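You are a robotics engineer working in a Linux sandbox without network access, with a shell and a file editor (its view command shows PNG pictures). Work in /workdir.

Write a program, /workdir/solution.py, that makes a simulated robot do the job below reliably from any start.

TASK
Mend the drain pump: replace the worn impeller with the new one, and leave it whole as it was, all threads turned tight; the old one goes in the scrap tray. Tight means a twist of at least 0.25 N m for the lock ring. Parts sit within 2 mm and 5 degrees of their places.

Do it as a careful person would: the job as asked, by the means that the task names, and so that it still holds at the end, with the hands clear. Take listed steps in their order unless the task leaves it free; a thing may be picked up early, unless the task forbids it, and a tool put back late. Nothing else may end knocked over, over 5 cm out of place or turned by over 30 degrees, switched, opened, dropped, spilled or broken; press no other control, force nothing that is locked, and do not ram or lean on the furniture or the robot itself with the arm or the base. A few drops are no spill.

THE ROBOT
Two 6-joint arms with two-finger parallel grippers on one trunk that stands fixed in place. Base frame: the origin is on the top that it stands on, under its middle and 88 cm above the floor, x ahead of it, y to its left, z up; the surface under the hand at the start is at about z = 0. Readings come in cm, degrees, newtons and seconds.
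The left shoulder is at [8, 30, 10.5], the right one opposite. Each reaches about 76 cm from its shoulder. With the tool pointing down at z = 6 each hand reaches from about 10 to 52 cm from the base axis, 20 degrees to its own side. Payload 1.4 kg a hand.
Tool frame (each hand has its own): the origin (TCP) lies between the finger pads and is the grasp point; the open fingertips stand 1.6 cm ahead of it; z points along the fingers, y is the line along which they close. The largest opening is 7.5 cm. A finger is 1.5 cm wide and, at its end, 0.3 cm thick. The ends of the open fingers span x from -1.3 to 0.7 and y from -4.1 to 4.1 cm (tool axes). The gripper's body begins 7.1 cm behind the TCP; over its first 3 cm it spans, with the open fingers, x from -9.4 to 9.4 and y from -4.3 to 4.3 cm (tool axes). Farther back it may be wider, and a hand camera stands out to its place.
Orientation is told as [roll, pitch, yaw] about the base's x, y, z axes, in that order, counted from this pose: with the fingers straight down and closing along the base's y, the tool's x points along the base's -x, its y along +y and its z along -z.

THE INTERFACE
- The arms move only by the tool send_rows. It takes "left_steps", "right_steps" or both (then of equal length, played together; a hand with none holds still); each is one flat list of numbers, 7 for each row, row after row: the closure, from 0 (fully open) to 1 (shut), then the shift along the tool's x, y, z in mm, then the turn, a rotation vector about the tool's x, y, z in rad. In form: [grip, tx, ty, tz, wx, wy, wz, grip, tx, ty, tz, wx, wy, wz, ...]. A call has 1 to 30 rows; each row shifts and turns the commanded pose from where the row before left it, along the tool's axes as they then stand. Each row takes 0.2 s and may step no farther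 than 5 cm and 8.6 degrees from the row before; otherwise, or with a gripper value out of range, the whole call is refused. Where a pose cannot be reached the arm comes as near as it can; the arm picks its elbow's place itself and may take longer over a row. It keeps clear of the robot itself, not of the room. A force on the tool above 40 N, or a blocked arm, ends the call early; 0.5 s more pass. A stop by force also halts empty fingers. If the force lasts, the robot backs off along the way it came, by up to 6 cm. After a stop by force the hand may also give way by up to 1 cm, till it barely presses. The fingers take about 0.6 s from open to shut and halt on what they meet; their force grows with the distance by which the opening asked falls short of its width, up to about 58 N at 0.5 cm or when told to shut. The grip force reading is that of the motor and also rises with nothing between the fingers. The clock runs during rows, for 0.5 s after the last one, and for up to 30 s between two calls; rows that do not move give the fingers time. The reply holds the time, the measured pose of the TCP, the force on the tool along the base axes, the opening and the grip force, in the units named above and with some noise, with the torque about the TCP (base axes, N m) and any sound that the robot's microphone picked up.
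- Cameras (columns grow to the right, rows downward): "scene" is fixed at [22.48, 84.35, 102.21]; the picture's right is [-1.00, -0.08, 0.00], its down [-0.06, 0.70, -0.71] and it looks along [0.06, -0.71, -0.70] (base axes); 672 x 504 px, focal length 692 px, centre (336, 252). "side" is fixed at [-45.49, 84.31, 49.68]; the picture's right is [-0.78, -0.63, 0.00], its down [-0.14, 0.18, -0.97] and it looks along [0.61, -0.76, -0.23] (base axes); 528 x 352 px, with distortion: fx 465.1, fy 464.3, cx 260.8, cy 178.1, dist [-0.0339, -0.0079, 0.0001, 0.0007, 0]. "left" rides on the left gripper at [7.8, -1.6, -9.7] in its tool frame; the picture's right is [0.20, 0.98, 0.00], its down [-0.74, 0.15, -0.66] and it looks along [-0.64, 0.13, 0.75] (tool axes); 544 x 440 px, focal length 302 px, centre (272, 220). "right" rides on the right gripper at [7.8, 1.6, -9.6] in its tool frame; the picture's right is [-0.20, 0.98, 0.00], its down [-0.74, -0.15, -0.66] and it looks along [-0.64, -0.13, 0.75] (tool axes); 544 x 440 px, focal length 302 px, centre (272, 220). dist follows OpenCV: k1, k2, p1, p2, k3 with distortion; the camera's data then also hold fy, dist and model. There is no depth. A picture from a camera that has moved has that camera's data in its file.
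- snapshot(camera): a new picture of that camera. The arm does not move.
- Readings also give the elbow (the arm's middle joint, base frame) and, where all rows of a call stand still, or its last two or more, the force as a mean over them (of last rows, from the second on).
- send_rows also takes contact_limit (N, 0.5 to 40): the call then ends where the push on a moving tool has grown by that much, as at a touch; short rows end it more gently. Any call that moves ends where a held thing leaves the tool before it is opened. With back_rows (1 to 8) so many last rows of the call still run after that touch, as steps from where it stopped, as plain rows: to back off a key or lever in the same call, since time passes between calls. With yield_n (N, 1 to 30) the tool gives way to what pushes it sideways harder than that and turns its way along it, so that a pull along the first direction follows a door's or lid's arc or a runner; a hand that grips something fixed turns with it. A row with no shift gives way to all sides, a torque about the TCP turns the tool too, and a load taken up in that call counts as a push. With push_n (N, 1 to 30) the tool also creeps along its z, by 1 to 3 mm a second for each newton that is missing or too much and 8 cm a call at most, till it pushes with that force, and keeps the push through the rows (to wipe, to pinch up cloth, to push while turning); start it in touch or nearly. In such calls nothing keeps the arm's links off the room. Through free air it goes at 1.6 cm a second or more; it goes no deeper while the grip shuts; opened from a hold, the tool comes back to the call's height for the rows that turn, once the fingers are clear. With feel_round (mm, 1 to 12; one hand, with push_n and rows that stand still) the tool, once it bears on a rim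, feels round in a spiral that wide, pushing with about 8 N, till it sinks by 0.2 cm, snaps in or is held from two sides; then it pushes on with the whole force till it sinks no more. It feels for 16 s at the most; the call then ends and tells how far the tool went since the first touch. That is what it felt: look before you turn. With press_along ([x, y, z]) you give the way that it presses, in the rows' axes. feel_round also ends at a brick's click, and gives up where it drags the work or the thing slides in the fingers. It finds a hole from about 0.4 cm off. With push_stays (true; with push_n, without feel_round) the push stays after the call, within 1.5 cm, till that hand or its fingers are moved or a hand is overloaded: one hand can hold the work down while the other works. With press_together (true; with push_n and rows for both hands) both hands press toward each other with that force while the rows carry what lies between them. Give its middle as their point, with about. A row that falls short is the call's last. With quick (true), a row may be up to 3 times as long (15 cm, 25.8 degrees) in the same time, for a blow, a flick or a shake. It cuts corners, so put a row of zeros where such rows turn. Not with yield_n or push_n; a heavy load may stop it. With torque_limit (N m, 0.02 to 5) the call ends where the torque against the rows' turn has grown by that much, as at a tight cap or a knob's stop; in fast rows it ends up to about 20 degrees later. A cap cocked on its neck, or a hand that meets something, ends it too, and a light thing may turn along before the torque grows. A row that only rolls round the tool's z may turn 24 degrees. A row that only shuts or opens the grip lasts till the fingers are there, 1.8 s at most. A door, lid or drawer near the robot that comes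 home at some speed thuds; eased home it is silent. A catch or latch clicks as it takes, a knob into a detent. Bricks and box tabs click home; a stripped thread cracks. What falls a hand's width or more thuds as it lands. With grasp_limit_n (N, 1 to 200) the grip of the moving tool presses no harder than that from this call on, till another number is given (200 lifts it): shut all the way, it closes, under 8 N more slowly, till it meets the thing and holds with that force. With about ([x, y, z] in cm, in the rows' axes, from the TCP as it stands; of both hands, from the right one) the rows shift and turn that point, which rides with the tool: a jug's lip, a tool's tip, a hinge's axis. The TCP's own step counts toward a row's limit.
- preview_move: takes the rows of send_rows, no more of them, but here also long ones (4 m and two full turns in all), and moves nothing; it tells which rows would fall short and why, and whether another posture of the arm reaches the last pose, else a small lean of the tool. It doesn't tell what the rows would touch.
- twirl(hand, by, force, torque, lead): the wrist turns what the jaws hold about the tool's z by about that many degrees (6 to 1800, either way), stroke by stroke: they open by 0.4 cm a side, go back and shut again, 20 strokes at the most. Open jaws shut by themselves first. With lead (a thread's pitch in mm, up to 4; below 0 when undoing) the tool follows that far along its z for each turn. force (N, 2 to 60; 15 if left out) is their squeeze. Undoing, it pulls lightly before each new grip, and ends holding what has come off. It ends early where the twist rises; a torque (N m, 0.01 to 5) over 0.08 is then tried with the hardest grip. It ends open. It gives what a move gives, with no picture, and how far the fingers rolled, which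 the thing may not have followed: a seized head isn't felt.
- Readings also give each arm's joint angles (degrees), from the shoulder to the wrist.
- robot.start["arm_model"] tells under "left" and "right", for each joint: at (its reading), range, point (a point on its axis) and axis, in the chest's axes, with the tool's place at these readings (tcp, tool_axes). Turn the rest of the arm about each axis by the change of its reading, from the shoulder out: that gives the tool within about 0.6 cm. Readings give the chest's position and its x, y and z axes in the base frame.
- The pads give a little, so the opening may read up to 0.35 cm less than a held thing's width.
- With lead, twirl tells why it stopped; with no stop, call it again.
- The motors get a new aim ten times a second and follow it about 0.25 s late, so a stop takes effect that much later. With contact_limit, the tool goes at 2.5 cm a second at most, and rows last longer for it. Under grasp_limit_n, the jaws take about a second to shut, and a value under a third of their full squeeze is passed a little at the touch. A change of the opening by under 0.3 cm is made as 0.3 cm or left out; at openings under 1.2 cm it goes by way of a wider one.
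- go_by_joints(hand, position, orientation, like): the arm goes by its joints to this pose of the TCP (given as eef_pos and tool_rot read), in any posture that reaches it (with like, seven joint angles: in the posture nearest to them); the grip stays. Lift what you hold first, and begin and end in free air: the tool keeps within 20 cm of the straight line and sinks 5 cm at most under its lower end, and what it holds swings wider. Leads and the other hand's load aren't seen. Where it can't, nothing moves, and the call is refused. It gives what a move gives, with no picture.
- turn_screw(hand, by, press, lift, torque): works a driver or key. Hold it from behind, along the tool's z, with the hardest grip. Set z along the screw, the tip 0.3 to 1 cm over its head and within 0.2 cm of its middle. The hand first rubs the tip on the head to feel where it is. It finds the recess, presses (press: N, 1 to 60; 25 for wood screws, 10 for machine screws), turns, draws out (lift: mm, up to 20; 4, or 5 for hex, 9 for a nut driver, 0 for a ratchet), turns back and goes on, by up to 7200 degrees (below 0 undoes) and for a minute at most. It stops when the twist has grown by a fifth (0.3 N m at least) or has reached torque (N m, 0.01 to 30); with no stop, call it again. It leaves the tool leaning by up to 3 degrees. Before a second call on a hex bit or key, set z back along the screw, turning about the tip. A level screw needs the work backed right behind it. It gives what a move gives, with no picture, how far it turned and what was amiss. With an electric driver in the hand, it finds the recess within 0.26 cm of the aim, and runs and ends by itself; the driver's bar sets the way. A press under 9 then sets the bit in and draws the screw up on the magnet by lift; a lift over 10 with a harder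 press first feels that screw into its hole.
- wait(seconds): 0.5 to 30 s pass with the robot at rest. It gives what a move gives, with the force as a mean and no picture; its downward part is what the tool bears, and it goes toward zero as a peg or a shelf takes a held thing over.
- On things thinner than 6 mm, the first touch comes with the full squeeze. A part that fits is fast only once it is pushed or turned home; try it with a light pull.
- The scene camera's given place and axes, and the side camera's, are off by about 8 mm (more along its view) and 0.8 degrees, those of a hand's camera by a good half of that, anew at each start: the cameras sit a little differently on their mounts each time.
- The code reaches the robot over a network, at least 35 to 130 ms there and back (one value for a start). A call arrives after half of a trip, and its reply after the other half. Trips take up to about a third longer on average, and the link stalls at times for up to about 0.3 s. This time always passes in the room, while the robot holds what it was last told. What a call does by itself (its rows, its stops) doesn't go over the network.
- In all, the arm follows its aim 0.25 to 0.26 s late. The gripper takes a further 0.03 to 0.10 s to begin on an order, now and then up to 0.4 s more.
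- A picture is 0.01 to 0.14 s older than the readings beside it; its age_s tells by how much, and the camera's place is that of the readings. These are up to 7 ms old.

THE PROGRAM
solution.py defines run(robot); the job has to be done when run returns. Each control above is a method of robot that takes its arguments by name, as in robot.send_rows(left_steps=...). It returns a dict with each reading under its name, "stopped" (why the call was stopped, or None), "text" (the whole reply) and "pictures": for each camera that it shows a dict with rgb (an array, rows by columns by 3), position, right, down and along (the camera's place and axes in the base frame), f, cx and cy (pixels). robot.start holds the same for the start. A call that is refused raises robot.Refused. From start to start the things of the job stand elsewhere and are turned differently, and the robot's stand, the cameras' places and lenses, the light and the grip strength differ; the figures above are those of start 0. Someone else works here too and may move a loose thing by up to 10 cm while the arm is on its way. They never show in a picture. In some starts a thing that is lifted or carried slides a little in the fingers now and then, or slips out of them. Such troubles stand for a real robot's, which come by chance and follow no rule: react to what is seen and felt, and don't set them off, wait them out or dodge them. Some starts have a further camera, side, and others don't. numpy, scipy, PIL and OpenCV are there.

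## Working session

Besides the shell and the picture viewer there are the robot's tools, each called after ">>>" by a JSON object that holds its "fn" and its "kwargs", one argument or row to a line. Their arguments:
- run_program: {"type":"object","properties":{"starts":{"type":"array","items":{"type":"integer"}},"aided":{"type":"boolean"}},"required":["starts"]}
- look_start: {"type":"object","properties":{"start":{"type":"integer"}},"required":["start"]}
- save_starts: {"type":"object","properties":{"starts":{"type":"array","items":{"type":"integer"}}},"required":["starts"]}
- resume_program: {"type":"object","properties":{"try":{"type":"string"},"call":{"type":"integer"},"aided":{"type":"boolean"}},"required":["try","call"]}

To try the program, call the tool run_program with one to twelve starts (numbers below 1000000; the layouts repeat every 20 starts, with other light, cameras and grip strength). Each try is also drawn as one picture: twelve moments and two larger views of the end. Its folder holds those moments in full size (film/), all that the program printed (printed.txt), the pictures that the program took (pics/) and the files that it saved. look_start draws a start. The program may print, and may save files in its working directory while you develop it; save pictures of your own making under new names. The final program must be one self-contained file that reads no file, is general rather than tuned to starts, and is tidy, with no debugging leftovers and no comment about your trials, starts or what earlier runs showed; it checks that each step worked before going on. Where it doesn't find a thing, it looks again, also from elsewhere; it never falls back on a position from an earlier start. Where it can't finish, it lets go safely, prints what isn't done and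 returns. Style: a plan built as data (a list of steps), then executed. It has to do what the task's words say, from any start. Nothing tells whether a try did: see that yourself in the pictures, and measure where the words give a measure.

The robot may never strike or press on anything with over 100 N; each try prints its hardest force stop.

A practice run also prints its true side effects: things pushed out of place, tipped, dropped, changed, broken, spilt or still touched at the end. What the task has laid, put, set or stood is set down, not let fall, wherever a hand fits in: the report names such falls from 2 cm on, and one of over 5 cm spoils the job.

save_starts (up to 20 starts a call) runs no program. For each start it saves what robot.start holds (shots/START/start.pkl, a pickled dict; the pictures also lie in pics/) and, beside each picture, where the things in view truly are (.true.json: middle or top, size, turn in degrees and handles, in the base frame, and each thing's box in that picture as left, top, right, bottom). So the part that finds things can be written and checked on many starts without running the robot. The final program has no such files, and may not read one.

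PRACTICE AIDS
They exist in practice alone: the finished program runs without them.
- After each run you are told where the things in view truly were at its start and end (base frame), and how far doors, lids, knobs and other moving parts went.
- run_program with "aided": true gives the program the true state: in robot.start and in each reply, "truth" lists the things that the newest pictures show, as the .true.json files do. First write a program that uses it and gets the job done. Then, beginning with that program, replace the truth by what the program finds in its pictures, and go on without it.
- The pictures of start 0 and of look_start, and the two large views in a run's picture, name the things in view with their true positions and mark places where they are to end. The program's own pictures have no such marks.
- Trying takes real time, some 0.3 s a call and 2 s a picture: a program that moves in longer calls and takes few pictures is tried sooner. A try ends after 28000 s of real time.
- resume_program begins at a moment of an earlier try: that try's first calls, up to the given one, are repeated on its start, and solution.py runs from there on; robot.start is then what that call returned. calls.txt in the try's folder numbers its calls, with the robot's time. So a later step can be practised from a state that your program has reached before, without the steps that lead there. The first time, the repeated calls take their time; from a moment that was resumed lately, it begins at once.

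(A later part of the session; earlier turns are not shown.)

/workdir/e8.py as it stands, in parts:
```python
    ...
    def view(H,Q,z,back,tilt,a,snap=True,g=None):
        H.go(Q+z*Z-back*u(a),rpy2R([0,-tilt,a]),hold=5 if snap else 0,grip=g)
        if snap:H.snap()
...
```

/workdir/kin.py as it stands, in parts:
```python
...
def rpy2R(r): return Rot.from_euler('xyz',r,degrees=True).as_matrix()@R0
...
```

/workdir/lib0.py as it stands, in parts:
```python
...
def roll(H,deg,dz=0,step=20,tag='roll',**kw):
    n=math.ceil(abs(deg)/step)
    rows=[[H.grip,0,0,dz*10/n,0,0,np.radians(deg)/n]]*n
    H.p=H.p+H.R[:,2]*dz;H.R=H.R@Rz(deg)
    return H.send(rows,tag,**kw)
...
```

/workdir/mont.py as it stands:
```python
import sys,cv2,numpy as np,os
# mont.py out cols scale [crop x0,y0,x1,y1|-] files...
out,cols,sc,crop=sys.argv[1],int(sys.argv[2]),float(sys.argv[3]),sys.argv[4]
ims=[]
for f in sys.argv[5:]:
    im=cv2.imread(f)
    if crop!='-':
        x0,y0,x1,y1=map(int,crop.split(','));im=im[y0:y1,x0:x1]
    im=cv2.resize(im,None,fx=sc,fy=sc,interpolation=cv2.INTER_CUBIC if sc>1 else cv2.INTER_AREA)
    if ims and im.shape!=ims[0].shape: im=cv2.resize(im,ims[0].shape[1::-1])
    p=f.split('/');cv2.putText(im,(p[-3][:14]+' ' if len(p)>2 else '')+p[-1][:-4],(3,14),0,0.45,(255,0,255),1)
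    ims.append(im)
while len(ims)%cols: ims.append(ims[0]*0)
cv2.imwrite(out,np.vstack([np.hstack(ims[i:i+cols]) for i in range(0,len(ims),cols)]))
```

View /workdir/v/a.png

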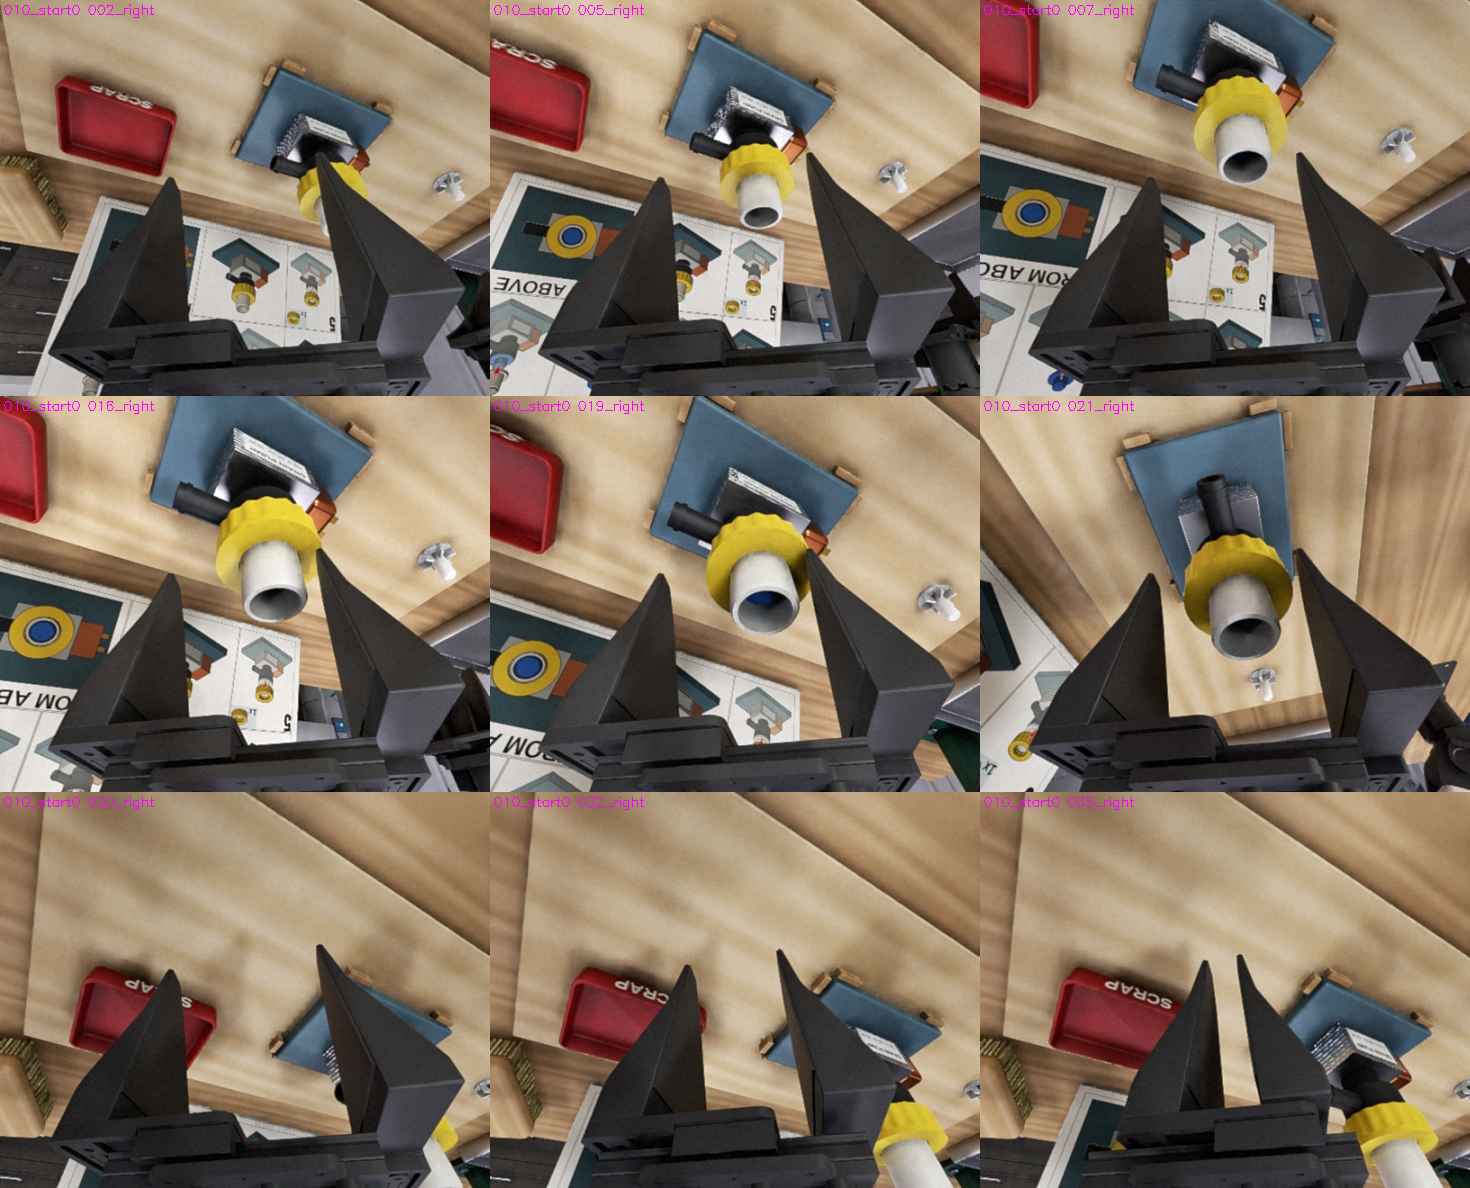

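View /workdir/v/b.png

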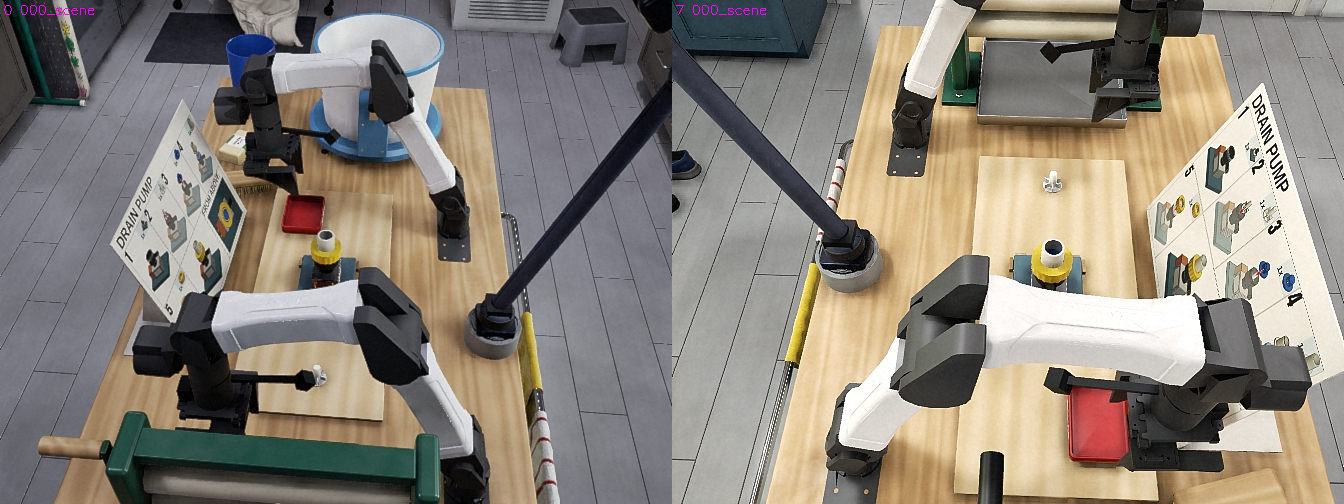

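```bash
cd /workdir; ls runs/00[6789]_start2/pics/*.png | tr '\n' ' '
```

```text
runs/006_start2/pics/059_right.png runs/006_start2/pics/063_right.png runs/006_start2/pics/066_right.png runs/006_start2/pics/069_right.png runs/006_start2/pics/073_right.png runs/006_start2/pics/076_right.png runs/006_start2/pics/081_right.png runs/006_start2/pics/085_right.png runs/006_start2/pics/090_right.png runs/007_start2/pics/092_right.png runs/007_start2/pics/095_right.png runs/007_start2/pics/098_right.png runs/007_start2/pics/101_right.png runs/007_start2/pics/105_right.png runs/007_start2/pics/112_right.png runs/007_start2/pics/117_right.png runs/007_start2/pics/121_right.png runs/007_start2/pics/124_right.png runs/007_start2/pics/127_right.png runs/007_start2/pics/130_right.png runs/007_start2/pics/138_right.png runs/007_start2/pics/142_right.png runs/007_start2/pics/144_right.png runs/008_start2/pics/146_right.png runs/008_start2/pics/154_right.png runs/008_start2/pics/157_right.png runs/008_start2/pics/160_right.png runs/008_start2/pics/163_right.png runs/008_start2/pics/167_right.png runs/008_start2/pics/169_right.png runs/008_start2/pics/173_right.png runs/008_start2/pics/177_right.png runs/008_start2/pics/181_right.png runs/008_start2/pics/183_right.png runs/008_start2/pics/186_right.png runs/008_start2/pics/187_scene.png runs/009_start2/pics/188_scene.png runs/009_start2/pics/190_right.png runs/009_start2/pics/192_right.png runs/009_start2/pics/194_right.png runs/009_start2/pics/197_right.png runs/009_start2/pics/199_right.png runs/009_start2/pics/201_right.png runs/009_start2/pics/204_right.png runs/009_start2/pics/206_right.png runs/009_start2/pics/209_right.png runs/009_start2/pics/212_right.png runs/009_start2/pics/214_right.png runs/009_start2/pics/216_right.png runs/009_start2/pics/218_right.png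 runs/009_start2/pics/220_right.png runs/009_start2/pics/223_right.png runs/009_start2/pics/225_right.png runs/009_start2/pics/227_right.png runs/009_start2/pics/229_right.png runs/009_start2/pics/231_right.png runs/009_start2/pics/234_right.png runs/009_start2/pics/236_right.png runs/009_start2/pics/238_right.png runs/009_start2/pics/240_right.png runs/009_start2/pics/242_right.png runs/009_start2/pics/244_right.png runs/009_start2/pics/247_right.png runs/009_start2/pics/249_right.png runs/009_start2/pics/251_right.png 
```

```bash
cd /workdir; python mont.py v/a.png 4 1.35 130,0,410,290 runs/006_start2/pics/{059,066}_right.png runs/007_start2/pics/{095,098,101,112,121,127}_right.png runs/008_start2/pics/{146,154,157,160}_right.png
```

```text
(no output)
```

View /workdir/v/a.png

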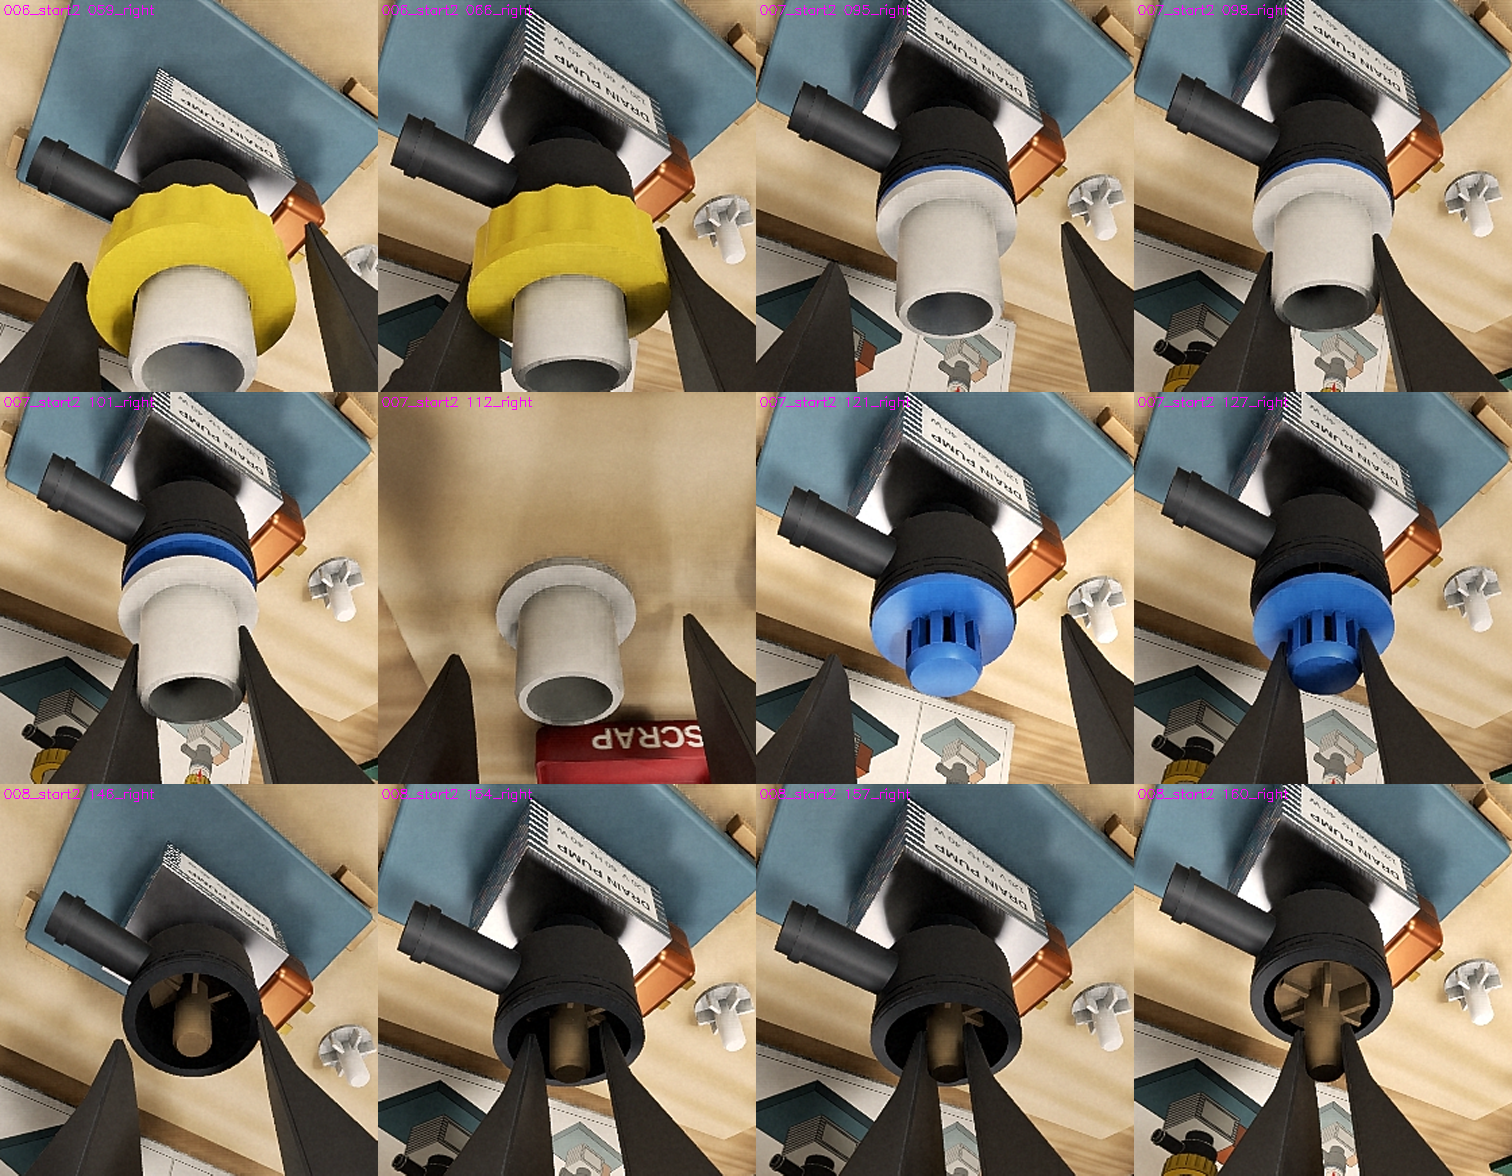

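```bash
cd /workdir; python - <<'E'
import cv2,numpy as np
ims=[]
for f in ['runs/010_start3/pics/030_right.png','runs/010_start3/pics/035_right.png','runs/010_start3/pics/041_left.png','runs/010_start3/pics/046_left.png']:
    im=cv2.imread(f)[140:440,40:540]
    im=(255*(im/255.)**0.55).astype(np.uint8)
    ims.append(cv2.resize(im,None,fx=1.5,fy=1.5,interpolation=cv2.INTER_CUBIC))
cv2.imwrite('v/a.png',np.vstack([np.hstack(ims[:2]),np.hstack(ims[2:])]))
E
python - <<'E'
import pickle,numpy as np,sys
sys.path.insert(0,'/workdir')
from kin import *
np.set_printoptions(precision=3,suppress=True,linewidth=200)
for s in (0,1,3,5,6):
    d=pickle.load(open(f'/workdir/shots/{s}/start.pkl','rb'))
    for h in('right','left'):
        p=d['pictures'][h];R=rpy2R(d[h+'_tool_rot']);t=np.array(d[h+'_eef_pos'])
        print(s,h,R.T@(np.array(p['position'])-t),R.T@p['right'],R.T@p['along'],p['f'],p['cx'],p['cy'],p['rgb'].shape,[k for k in p if k not in('rgb','position','right','down','along','f','cx','cy')])
E
```

```text
0 right [ 7.854  1.647 -9.608] [-0.203  0.979 -0.002] [-0.643 -0.131  0.755] 302.1 272.0 220.0 (440, 544, 3) ['age_s']
0 left [ 7.792 -1.668 -9.693] [ 0.202  0.979 -0.002] [-0.643  0.134  0.754] 302.1 272.0 220.0 (440, 544, 3) ['age_s']
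1 right [ 7.865  1.63  -9.58 ] [-0.203  0.979 -0.001] [-0.643 -0.132  0.754] 302.1 272.0 220.0 (440, 544, 3) ['age_s']
1 left [ 7.791 -1.581 -9.658] [ 0.202  0.979 -0.001] [-0.644  0.134  0.753] 302.1 272.0 220.0 (440, 544, 3) ['age_s']
3 right [ 7.735  1.611 -9.591] [-0.202  0.979 -0.001] [-0.644 -0.132  0.754] 302.1 272.0 220.0 (440, 544, 3) ['age_s']
3 left [ 7.848 -1.602 -9.695] [ 0.203  0.979 -0.   ] [-0.644  0.134  0.753] 302.1 272.0 220.0 (440, 544, 3) ['age_s']
5 right [ 7.85   1.65  -9.561] [-0.203  0.979  0.   ] [-0.643 -0.133  0.754] 302.1 272.0 220.0 (440, 544, 3) ['age_s']
5 left [ 7.82  -1.629 -9.682] [ 0.203  0.979 -0.   ] [-0.643  0.133  0.754] 302.1 272.0 220.0 (440, 544, 3) ['age_s']
6 right [ 7.838  1.584 -9.594] [-0.204  0.979  0.001] [-0.643 -0.134  0.754] 302.1 272.0 220.0 (440, 544, 3) ['age_s']
6 left [ 7.815 -1.608 -9.659] [ 0.203  0.979 -0.   ] [-0.642  0.133  0.755] 302.1 272.0 220.0 (440, 544, 3) ['age_s'][ WARN:0@0.041] global loadsave.cpp:275 findDecoder imread_('runs/010_start3/pics/046_left.png'): can't open/read file: check file path/integrity
Traceback (most recent call last):
  File "<stdin>", line 4, in <module>
TypeError: 'NoneType' object is not subscriptable
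```

View /workdir/v/a.png

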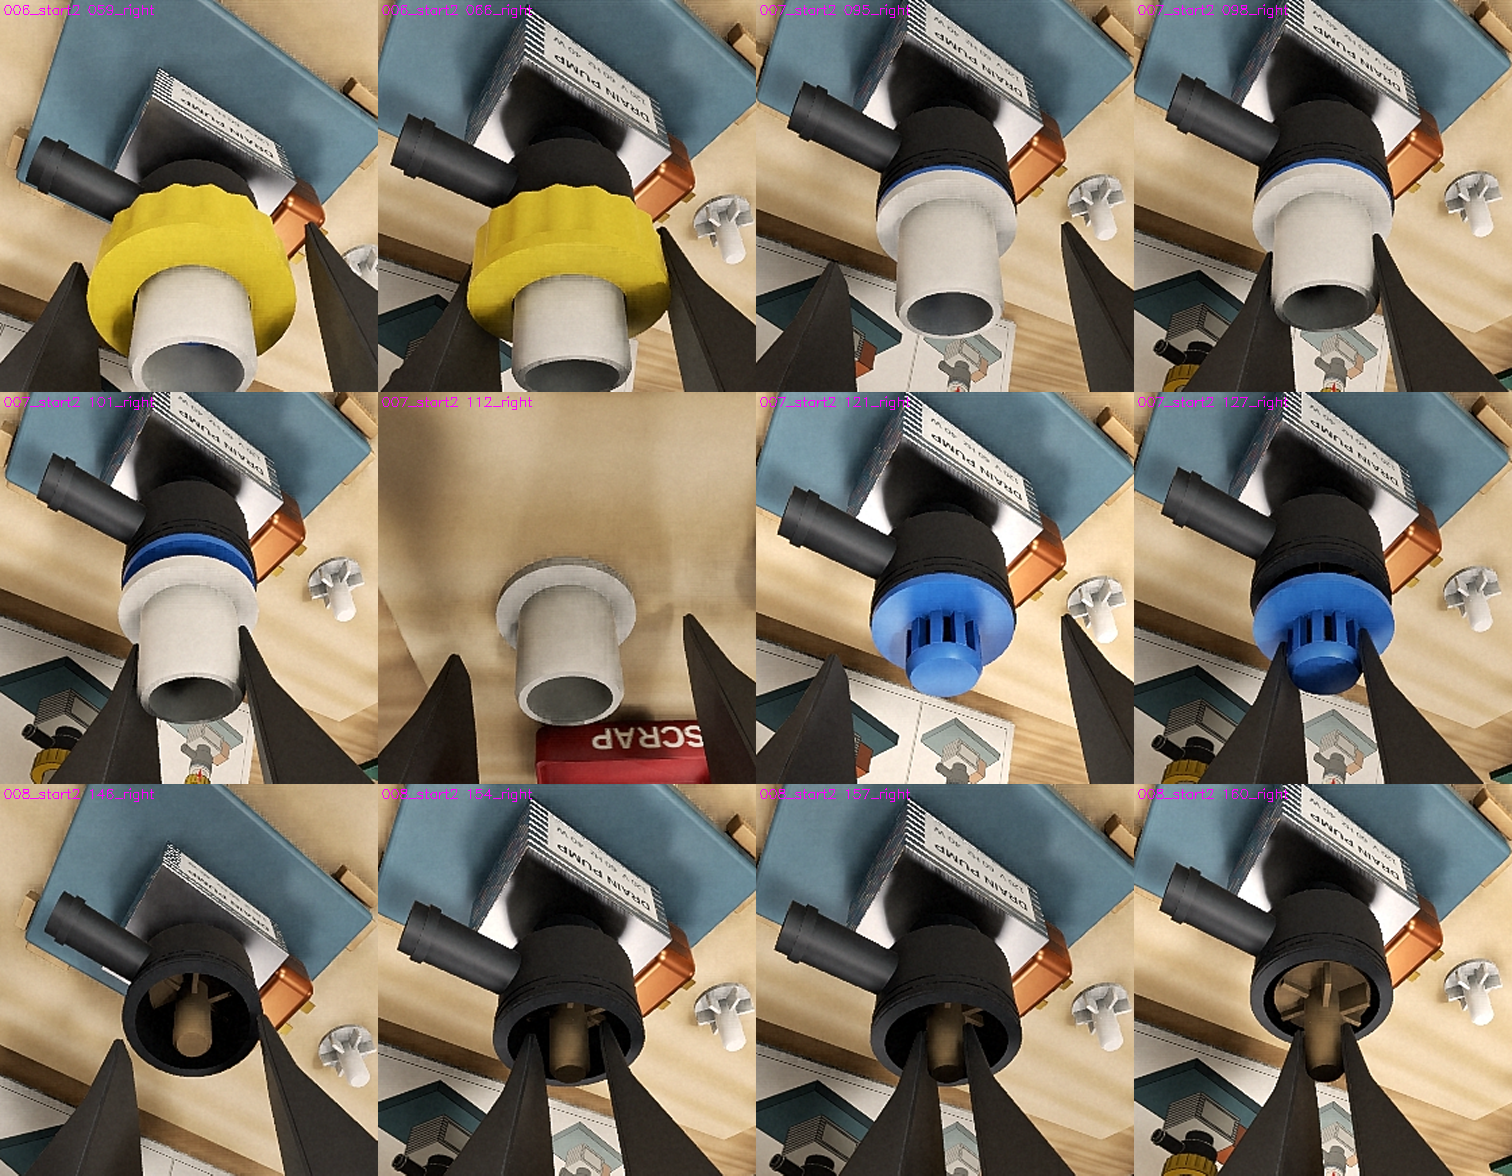

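```bash
cd /workdir; cat > ds.py <<'E'
import pickle,numpy as np,cv2
from scipy.spatial.transform import Rotation as Rot
np.set_printoptions(precision=2,suppress=True,linewidth=200)
R0=np.diag([-1.,1,-1])
def rpy2R(r): return Rot.from_euler('xyz',r,degrees=True).as_matrix()@R0
S10=(0,1,3,5,6,7,8,9,11,12,14,16)
def load(run):
    out=[];last=None
    for tag,n,p,R,r in pickle.load(open(f'/workdir/runs/{run}/log.pkl','rb')):
        if tag!='snap':
            last=r;continue
        if n not in r['pictures'] or last is None: continue
        out.append(dict(run=run,hand=n,pic=r['pictures'][n],p=np.array(last[n+'_eef_pos']),R=rpy2R(last[n+'_tool_rot']),gap=last[n+'_finger_gap'],
          q=np.array(last[n+'_joint angles']),cmd=(p,R),truth={t['name']:t for t in r.get('truth',last.get('truth',[]))}))
    return out
def sheet(ims,cols,path='/workdir/v/a.png'):
    ims=list(ims)
    while len(ims)%cols: ims.append(ims[0]*0)
    cv2.imwrite(path,np.vstack([np.hstack(ims[i:i+cols]) for i in range(0,len(ims),cols)]))
E
python - <<'E'
from ds import *
D=load('010_start3');ims=[]
for i in (9,11,13,15):
    im=D[i]['pic']['rgb'][140:440,40:540,::-1]
    im=(255*(im/255.)**0.55).astype(np.uint8)
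    ims.append(cv2.resize(im,None,fx=1.5,fy=1.5,interpolation=cv2.INTER_CUBIC))
sheet(ims,2)
print(len(D))
for d in D:
    p=d['pic'];R=d['R'];print(d['hand'],d['gap'],R.T@(np.array(p['position'])-d['p']),p['age_s'])
E
```

```text
16
right 7.51 [ 7.78  1.56 -9.57] 0.019
right 7.51 [ 7.83  1.57 -9.52] 0.028
right 7.51 [ 7.8   1.6  -9.54] 0.038
right 7.51 [ 7.81  1.57 -9.59] 0.026
right 7.51 [ 7.8   1.56 -9.54] 0.038
right 7.51 [ 7.79  1.57 -9.56] 0.015
right 7.51 [ 7.77  1.58 -9.57] 0.025
right 7.51 [ 7.8   1.55 -9.56] 0.042
right 7.51 [ 7.9   1.55 -9.55] 0.015
right 7.51 [ 7.8   1.59 -9.58] 0.034
right 4.5 [ 7.8   1.6  -9.57] 0.045
right 1.49 [ 7.79  1.6  -9.58] 0.021
left 7.51 [ 7.86 -1.65 -9.7 ] 0.028
left 7.51 [ 7.84 -1.61 -9.66] 0.035
left 4.5 [ 7.86 -1.63 -9.67] 0.045
left 1.49 [ 7.88 -1.63 -9.7 ] 0.022
```

View /workdir/v/a.png

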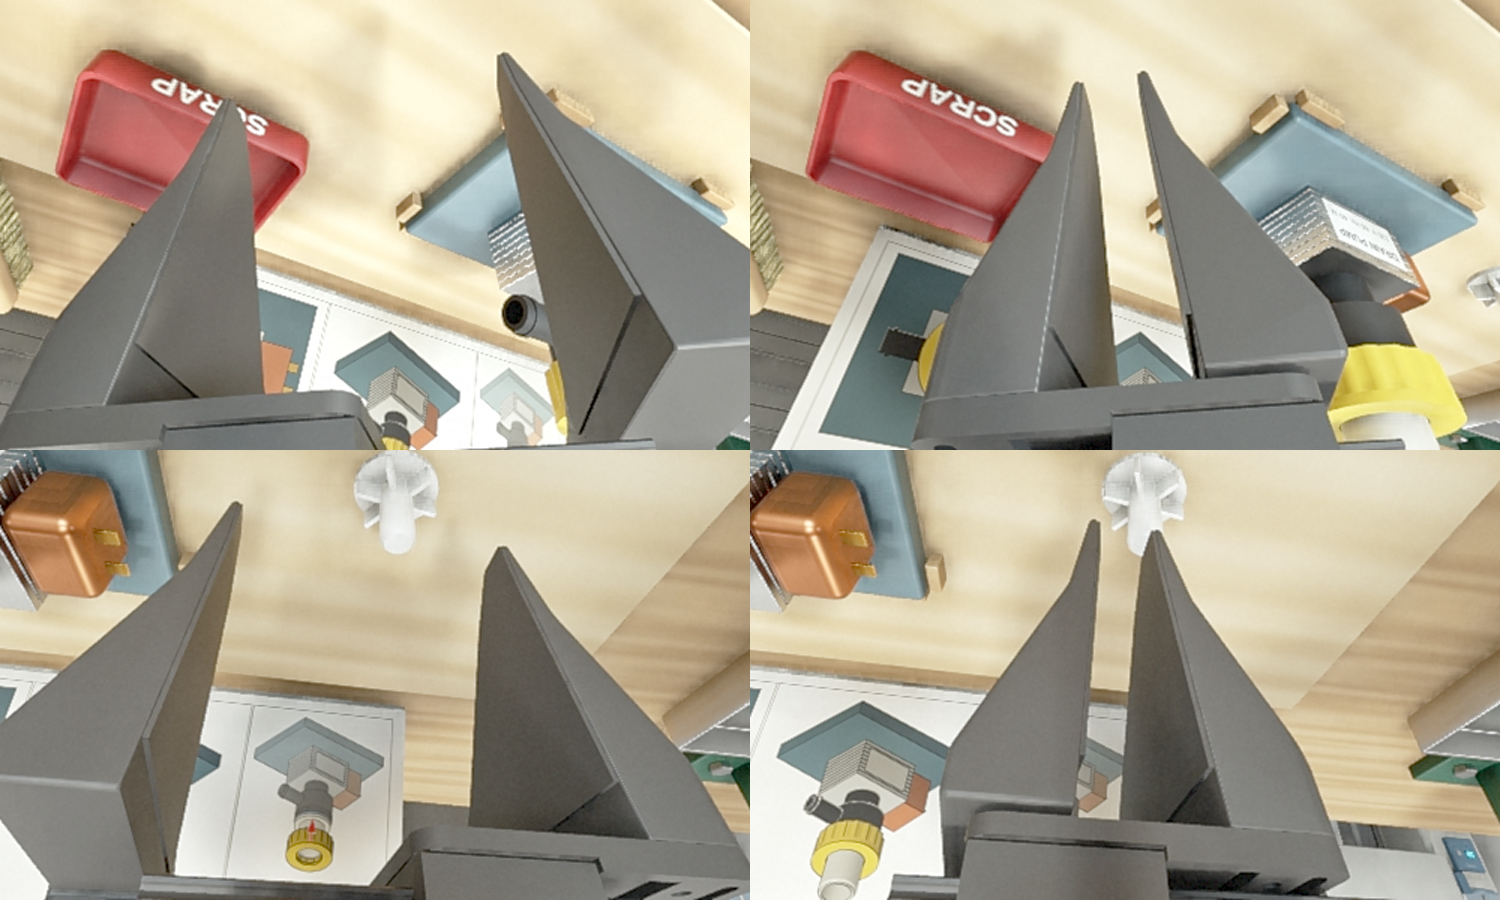

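```bash
cd /workdir; cat > vis.py <<'E'
import numpy as np,cv2
from scipy.spatial.transform import Rotation as Rot

def pose(R=np.eye(3), t=(0, 0, 0)):
    T = np.eye(4); T[:3, :3] = R; T[:3, 3] = t
    return T
def twist(v):
    return pose(cv2.Rodrigues(np.radians(np.array(v[3:], float)))[0], v[:3])
def untwist(T):
    return np.r_[T[:3,3],np.degrees(Rot.from_matrix(T[:3,:3]).as_rotvec())]
def carry(T, X):
    return np.asarray(X) @ T[:3, :3].T + T[:3, 3]
inv=np.linalg.inv
def ramp(x, a, b):
    return np.clip((x - a) / (b - a), 0, 1)
def lathe(*prof, n=48):
    a = np.arange(n) * 2 * np.pi / n
    return np.vstack([np.c_[r * np.cos(a), r * np.sin(a), np.full(n, z)] for r, z in prof])
def slab(a,b,rc,*prof):
    out=[]
    for inset,z in prof:
        for k,(i,j) in enumerate(((1,1),(-1,1),(-1,-1),(1,-1))):
            t=np.radians(90*k+np.linspace(0,90,5))
            out.append(np.c_[i*(a-rc)+(rc-inset)*np.cos(t),j*(b-rc)+(rc-inset)*np.sin(t),np.full(5,z)])
    return np.vstack(out)
def likeness(c, stuff):
    r, g, b = c[..., 0], c[..., 1], c[..., 2]
    m = c.max(-1) + 0.02
    if stuff == 'dark': return ramp(m, 0.45, 0.28)*ramp(np.abs(b-r),0.14,0.07)
    if stuff == 'bore': return ramp(m, 0.6, 0.35)
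    if stuff == 'plate': return ramp((b - r) / m, -0.02, 0.15)*ramp(m,0.1,0.2)
    if stuff == 'yellow': return ramp((g - b) / m, 0.32, 0.5)*ramp(g/m,0.6,0.72)
    if stuff == 'white': return ramp(np.abs(r - b) / m, 0.28, 0.14)*ramp(m,0.2,0.32)
    if stuff == 'blue': return ramp((b - r) / m, 0.25, 0.45)*ramp((b-g)/m,0.1,0.22)*ramp(m,0.1,0.18)
    if stuff == 'red': return ramp((r - g) / m, 0.35, 0.55)
    if stuff == 'brown': return ramp((r - b) / m, 0.15, 0.3)*ramp(m,0.12,0.2)*ramp(m,0.75,0.55)
class View:
    def __init__(s, pic):
        s.rgb = pic['rgb'].astype(np.float32) / 255
        s.T = pose(np.array([pic['right'], pic['down'], pic['along']]).T, pic['position'])
        u,_,v=np.linalg.svd(s.T[:3,:3]);s.T[:3,:3]=u@v
        s.f, s.c = pic['f'], np.array([pic['cx'], pic['cy']]) - 0.5
        s.size = np.array(s.rgb.shape[1::-1])
    def px(s, X):
        return s.c + s.f * X[..., :2] / np.maximum(X[..., 2:], 0.5)
    def colours(s, uv):
        uv = uv.astype(np.float32)
        return cv2.remap(s.rgb, uv[..., 0], uv[..., 1], cv2.INTER_LINEAR, borderMode=cv2.BORDER_REPLICATE)
    def outline(s, pieces, step=4.0):
        """pieces: (camera points, stuff, used) back to front -> samples (k,i,j,s,uv,n)"""
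        label = np.full(s.rgb.shape[:2], -1, np.int16); hulls = []
        for k, (X, stuff, used) in enumerate(pieces):
            uv = s.px(X); h = cv2.convexHull(uv.astype(np.float32), returnPoints=False)[:, 0]
            hulls.append((uv, h))
            cv2.fillConvexPoly(label, np.round(np.clip(uv[h],-4000,4000) * 16).astype(np.int32), k, shift=4)
        out = []
        stuffs=np.array([p[1] for p in pieces]+['']) 
        for k, (uv, i) in enumerate(hulls):
            if not pieces[k][2]: continue
            j = np.roll(i, -1); e = uv[j] - uv[i]; L = np.linalg.norm(e, axis=1) + 1e-9
            cum = np.r_[0, np.cumsum(L)]; at = np.arange(0, min(cum[-1],4000), step)
            m = np.searchsorted(cum, at, 'right') - 1; w = (at - cum[m]) / L[m]
            p = uv[i[m]] + w[:, None] * e[m]; n = np.c_[e[m, 1], -e[m, 0]] / L[m, None]
            ok = ((p > 5) & (p < s.size - 6)).all(1)
            m, w, p, n = m[ok], w[ok], p[ok], n[ok]
            a, b = (label[tuple(np.round(p + d * n).astype(int).T[::-1])] for d in (-2.0, 3.0))
            ok = (a == k) & (b < k) & (stuffs[b] != stuffs[k])
            z = pieces[k][0][:, 2]; zi, zj = z[i[m]], z[j[m]]
            w = w * zi / (w * zi + (1 - w) * zj)
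            out.append((k, i[m][ok], j[m][ok], w[ok], p[ok], n[ok]))
        s.label=label
        return out
    def edges(s, p, n, stuff, reach):
        d = np.arange(-reach - 4, reach + 4.01, 0.5)
        side = n[:, ::-1] * [1, -1]
        at = p[:, None] + d[None, :, None] * n[:, None]
        c = sum(s.colours(at + k * side[:, None]) for k in (-1, 0, 1)) / 3
        like = np.cumsum(likeness(c, stuff), 1)
        score = (2 * like[:, 7:-9] - like[:, 1:-15] - like[:, 13:-3]) / 6
        best = np.argmax(score - 0.35 * (d[8:-8] / reach) ** 2, 1); row = np.arange(len(p))
        near = c[row[:, None], best[:, None] + 8 + np.arange(-6, 7)]
        way = near[:, :3].mean(1) - near[:, -3:].mean(1)
        slope = np.einsum('nkc,nc->nk', near[:, :-2] - near[:, 2:], way)
        slope = np.maximum(slope - 0.4 * slope.max(1, keepdims=True), 0) + 1e-9
        fine = slope @ np.arange(-2.5, 2.51, 0.5) / slope.sum(1)
        return d[8:-8][best] + fine, ramp(score[row, best], 0.25, 0.55)
def fit(view, model, x0, sigma, reaches=(12, 8, 5, 3, 2.5), x=None, noise=1.2):
    """model(x) -> pieces in camera frame"""
    x0=np.array(x0,float); x = x0.copy() if x is None else np.array(x,float); sigma=np.array(sigma,float)
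    for reach in reaches:
        pieces = model(x); S = [a for a in view.outline(pieces) if len(a[1])]
        if not S: return x, None
        found = [view.edges(p, n, pieces[k][1], reach) for k, i, j, w, p, n in S]
        off, trust = (np.concatenate(a) for a in zip(*found))
        n = np.vstack([a[5] for a in S]); goal = np.vstack([a[4] for a in S]) + off[:, None] * n
        def miss(x):
            P = model(x)
            X = np.vstack([P[k][0][i] + w[:, None] * (P[k][0][j] - P[k][0][i]) for k, i, j, w, _, _ in S])
            return ((view.px(X) - goal) * n).sum(1)
        r = miss(x); J = np.stack([(miss(x + 1e-3 * e) - r) / 1e-3 for e in np.eye(len(x))], 1)
        dx = np.zeros(len(x))
        for scale in np.geomspace(reach / 2, max(reach / 6, 0.5), 5):
            W = trust / (1 + ((r + J @ dx) / scale) ** 2) ** 2 / noise ** 2
            H = J.T @ (W[:, None] * J) + np.diag(sigma ** -2.0)
            dx = -np.linalg.solve(H, J.T @ (W * r) + (x - x0) / sigma ** 2)
        x = x + dx; r = r + J @ dx
    return x, dict(S=S, goal=goal, n=n, r=r, trust=trust, H=H, k=np.concatenate([np.full(len(a[1]), a[0]) for a in S]))
def show(view,res,crop=None,sc=2,pieces=None):
    im=cv2.resize((view.rgb[...,::-1]**0.8*255).astype(np.uint8),None,fx=sc,fy=sc,interpolation=cv2.INTER_CUBIC)
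    if res:
      for g,n,r,t in zip(res['goal'],res['n'],res['r'],res['trust']):
        m=g+r*n;col=(0,255,0) if t>.3 and abs(r)<1 else (0,0,255) if t>.3 else (255,0,255)
        cv2.circle(im,tuple(np.round(((m+.5)*sc-.5)*16).astype(int)),16,col,-1,cv2.LINE_AA,4)
    for X,_,_ in pieces or []:
        h=cv2.convexHull(view.px(X).astype(np.float32))[:,0]
        cv2.polylines(im,[np.round(((h+.5)*sc-.5)*16).astype(np.int32)],True,(255,255,0),1,cv2.LINE_AA,4)
    if crop: im=im[int(crop[1]*sc):int(crop[3]*sc),int(crop[0]*sc):int(crop[2]*sc)]
    return im
E
cat > fing.py <<'E'
from vis import *
from ds import *
def fingers(sh,gap):
    secs=sh.reshape(-1,4);out=[]
    for s in (-1,1):
        L=[np.array([[x,s*(gap/2+y),z] for x in (xa,xb) for y in (0,w)]) for z,xa,xb,w in secs]
        out+=[np.vstack(L[i:i+2]) for i in range(len(L)-1)]
    return out
SH=np.array([1.6,-0.4,0.4,0.25, -0.3,-0.9,0.9,0.6, -5.3,-2.2,2.2,2.4])
def mount(d):
    v=View(d['pic']);return v,inv(v.T)@pose(d['R'],d['p'])
if __name__=='__main__':
    D=load('010_start3');ims=[]
    for i in (9,11,13,15):
        v,M=mount(D[i]);P=[(carry(M,X),'dark',True) for X in fingers(SH,D[i]['gap'])]
        ims.append(show(v,None,(40,140,540,440),1.5,P))
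    sheet(ims,2)
E
python fing.py
```

```text
(no output)
```

View /workdir/v/a.png

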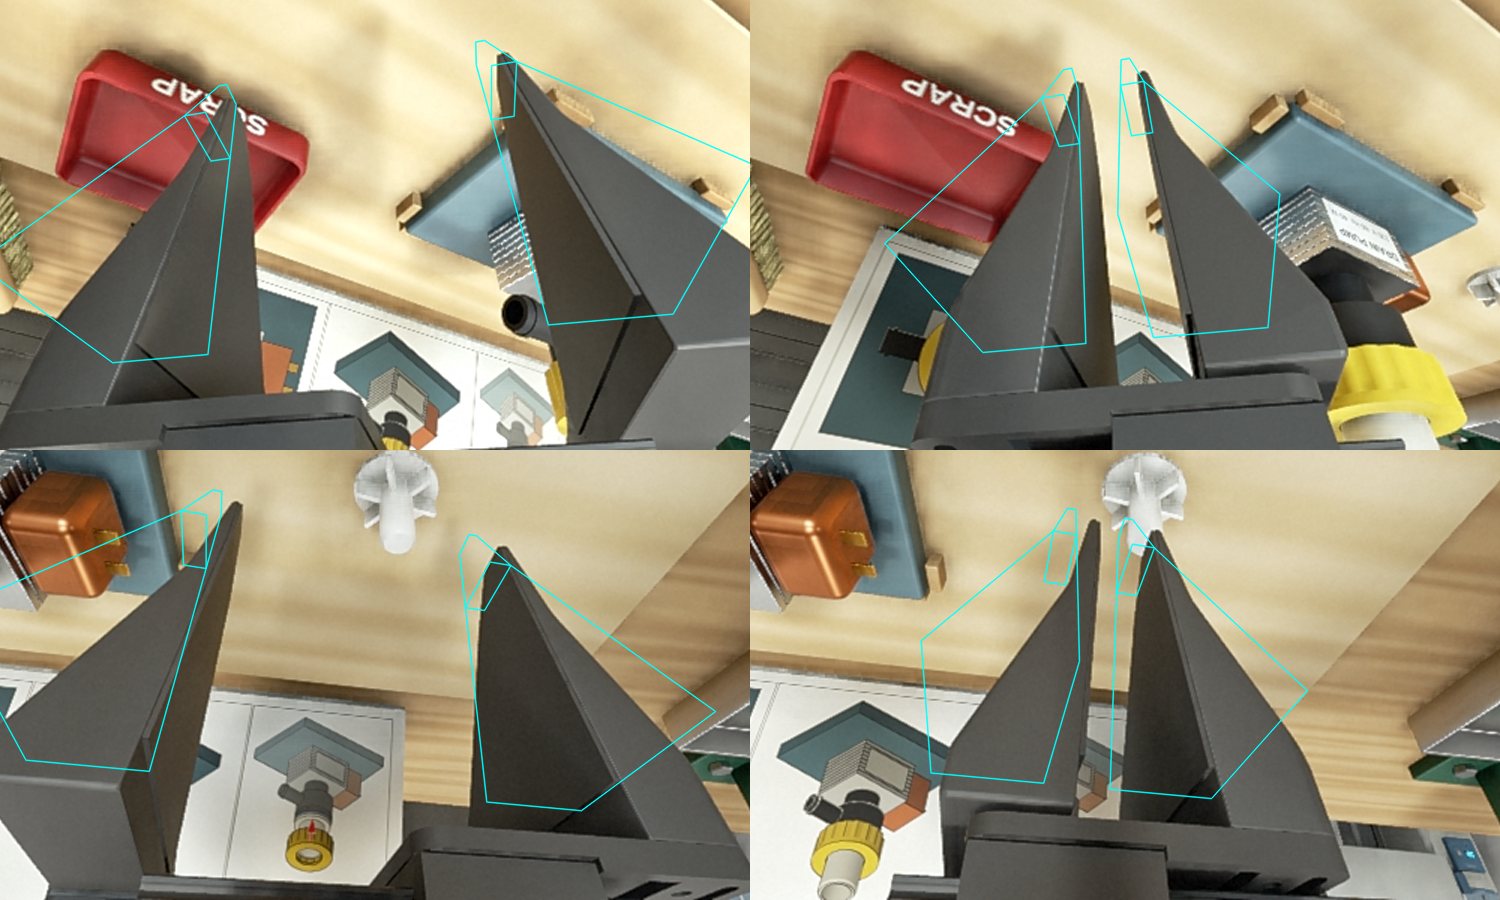

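```bash
cd /workdir; cat > t1.py <<'E'
from fing import *
from scipy.optimize import least_squares
D=load('010_start3')
obs=[(9,1,'tip',503,55),(9,-1,'tip',229,100),(9,1,'pad',641,294),(9,-1,'pad',136,343),(9,1,'base',676,348),
(11,1,'tip',393,73),(11,1,'ok',426,135),(11,1,'oc',581,302),(11,1,'ob',595,352),(11,1,'pad',442,315),(11,-1,'tip',330,84),(11,-1,'pad',302,328),(11,-1,'oc',215,285),(11,-1,'fk',339,112),(9,-1,'fk',246,128),
(13,-1,'tip',237,54),(13,-1,'pad',147,288),(13,-1,'base',120,337),(13,1,'tip',502,98),(13,1,'fk',485,125),(13,1,'pad',615,333),
(15,-1,'tip',345,71),(15,-1,'ok',320,132),(15,-1,'oc',200,298),(15,-1,'ob',192,345),(15,1,'tip',407,81),(15,1,'fk',390,110),(15,1,'pad',465,320),(15,1,'ok',440,150),(15,1,'oc',555,305)]
names=['tip','pad','base','ok','oc','ob','fk']
X0=np.array([[.3,.1,1.6],[1.2,0,-5],[1.2,0,-6],[.6,.6,-.3],[1.2,2,-5],[1.2,2,-6],[-.8,0,1]])
def f(x):
    X=x[:21].reshape(7,3);r=[]
    for i,s,nm,u,w in obs:
        v,M=mount(D[i]) if 'vm' not in D[i] else D[i]['vm'];D[i]['vm']=v,M
        o=x[21:24] if i<12 else x[24:27]
        p=X[names.index(nm)]*[1,s,1]+[0,s*D[i]['gap']/2,0]+o
        r+=list(v.px(carry(M,p))-[40+u/1.5,140+w/1.5])
    return np.r_[r,x[21:]/0.3,(X[[1,6],1])/0.03,(X[0,2]-1.6)/.02,(X[0,1]-.12)/.03,(X-X0).ravel()/3]
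r=least_squares(f,np.r_[X0.ravel(),np.zeros(6)]);print(dict(zip(names,r.x[:21].reshape(7,3))),r.x[21:],r.fun[:60].std())
E
python t1.py
```

```text
{'tip': array([0.44, 0.15, 1.59]), 'pad': array([ 0.78,  0.29, -5.49]), 'base': array([ 0.75,  0.41, -6.23]), 'ok': array([ 0.44,  0.73, -1.06]), 'oc': array([-0.33,  2.76, -4.65]), 'ob': array([ 0.2 ,  2.53, -6.03]), 'fk': array([-0.57,  0.03,  1.46])} [-0.1   0.51 -0.74  0.07  0.76 -0.66] 4.344893763101751
```

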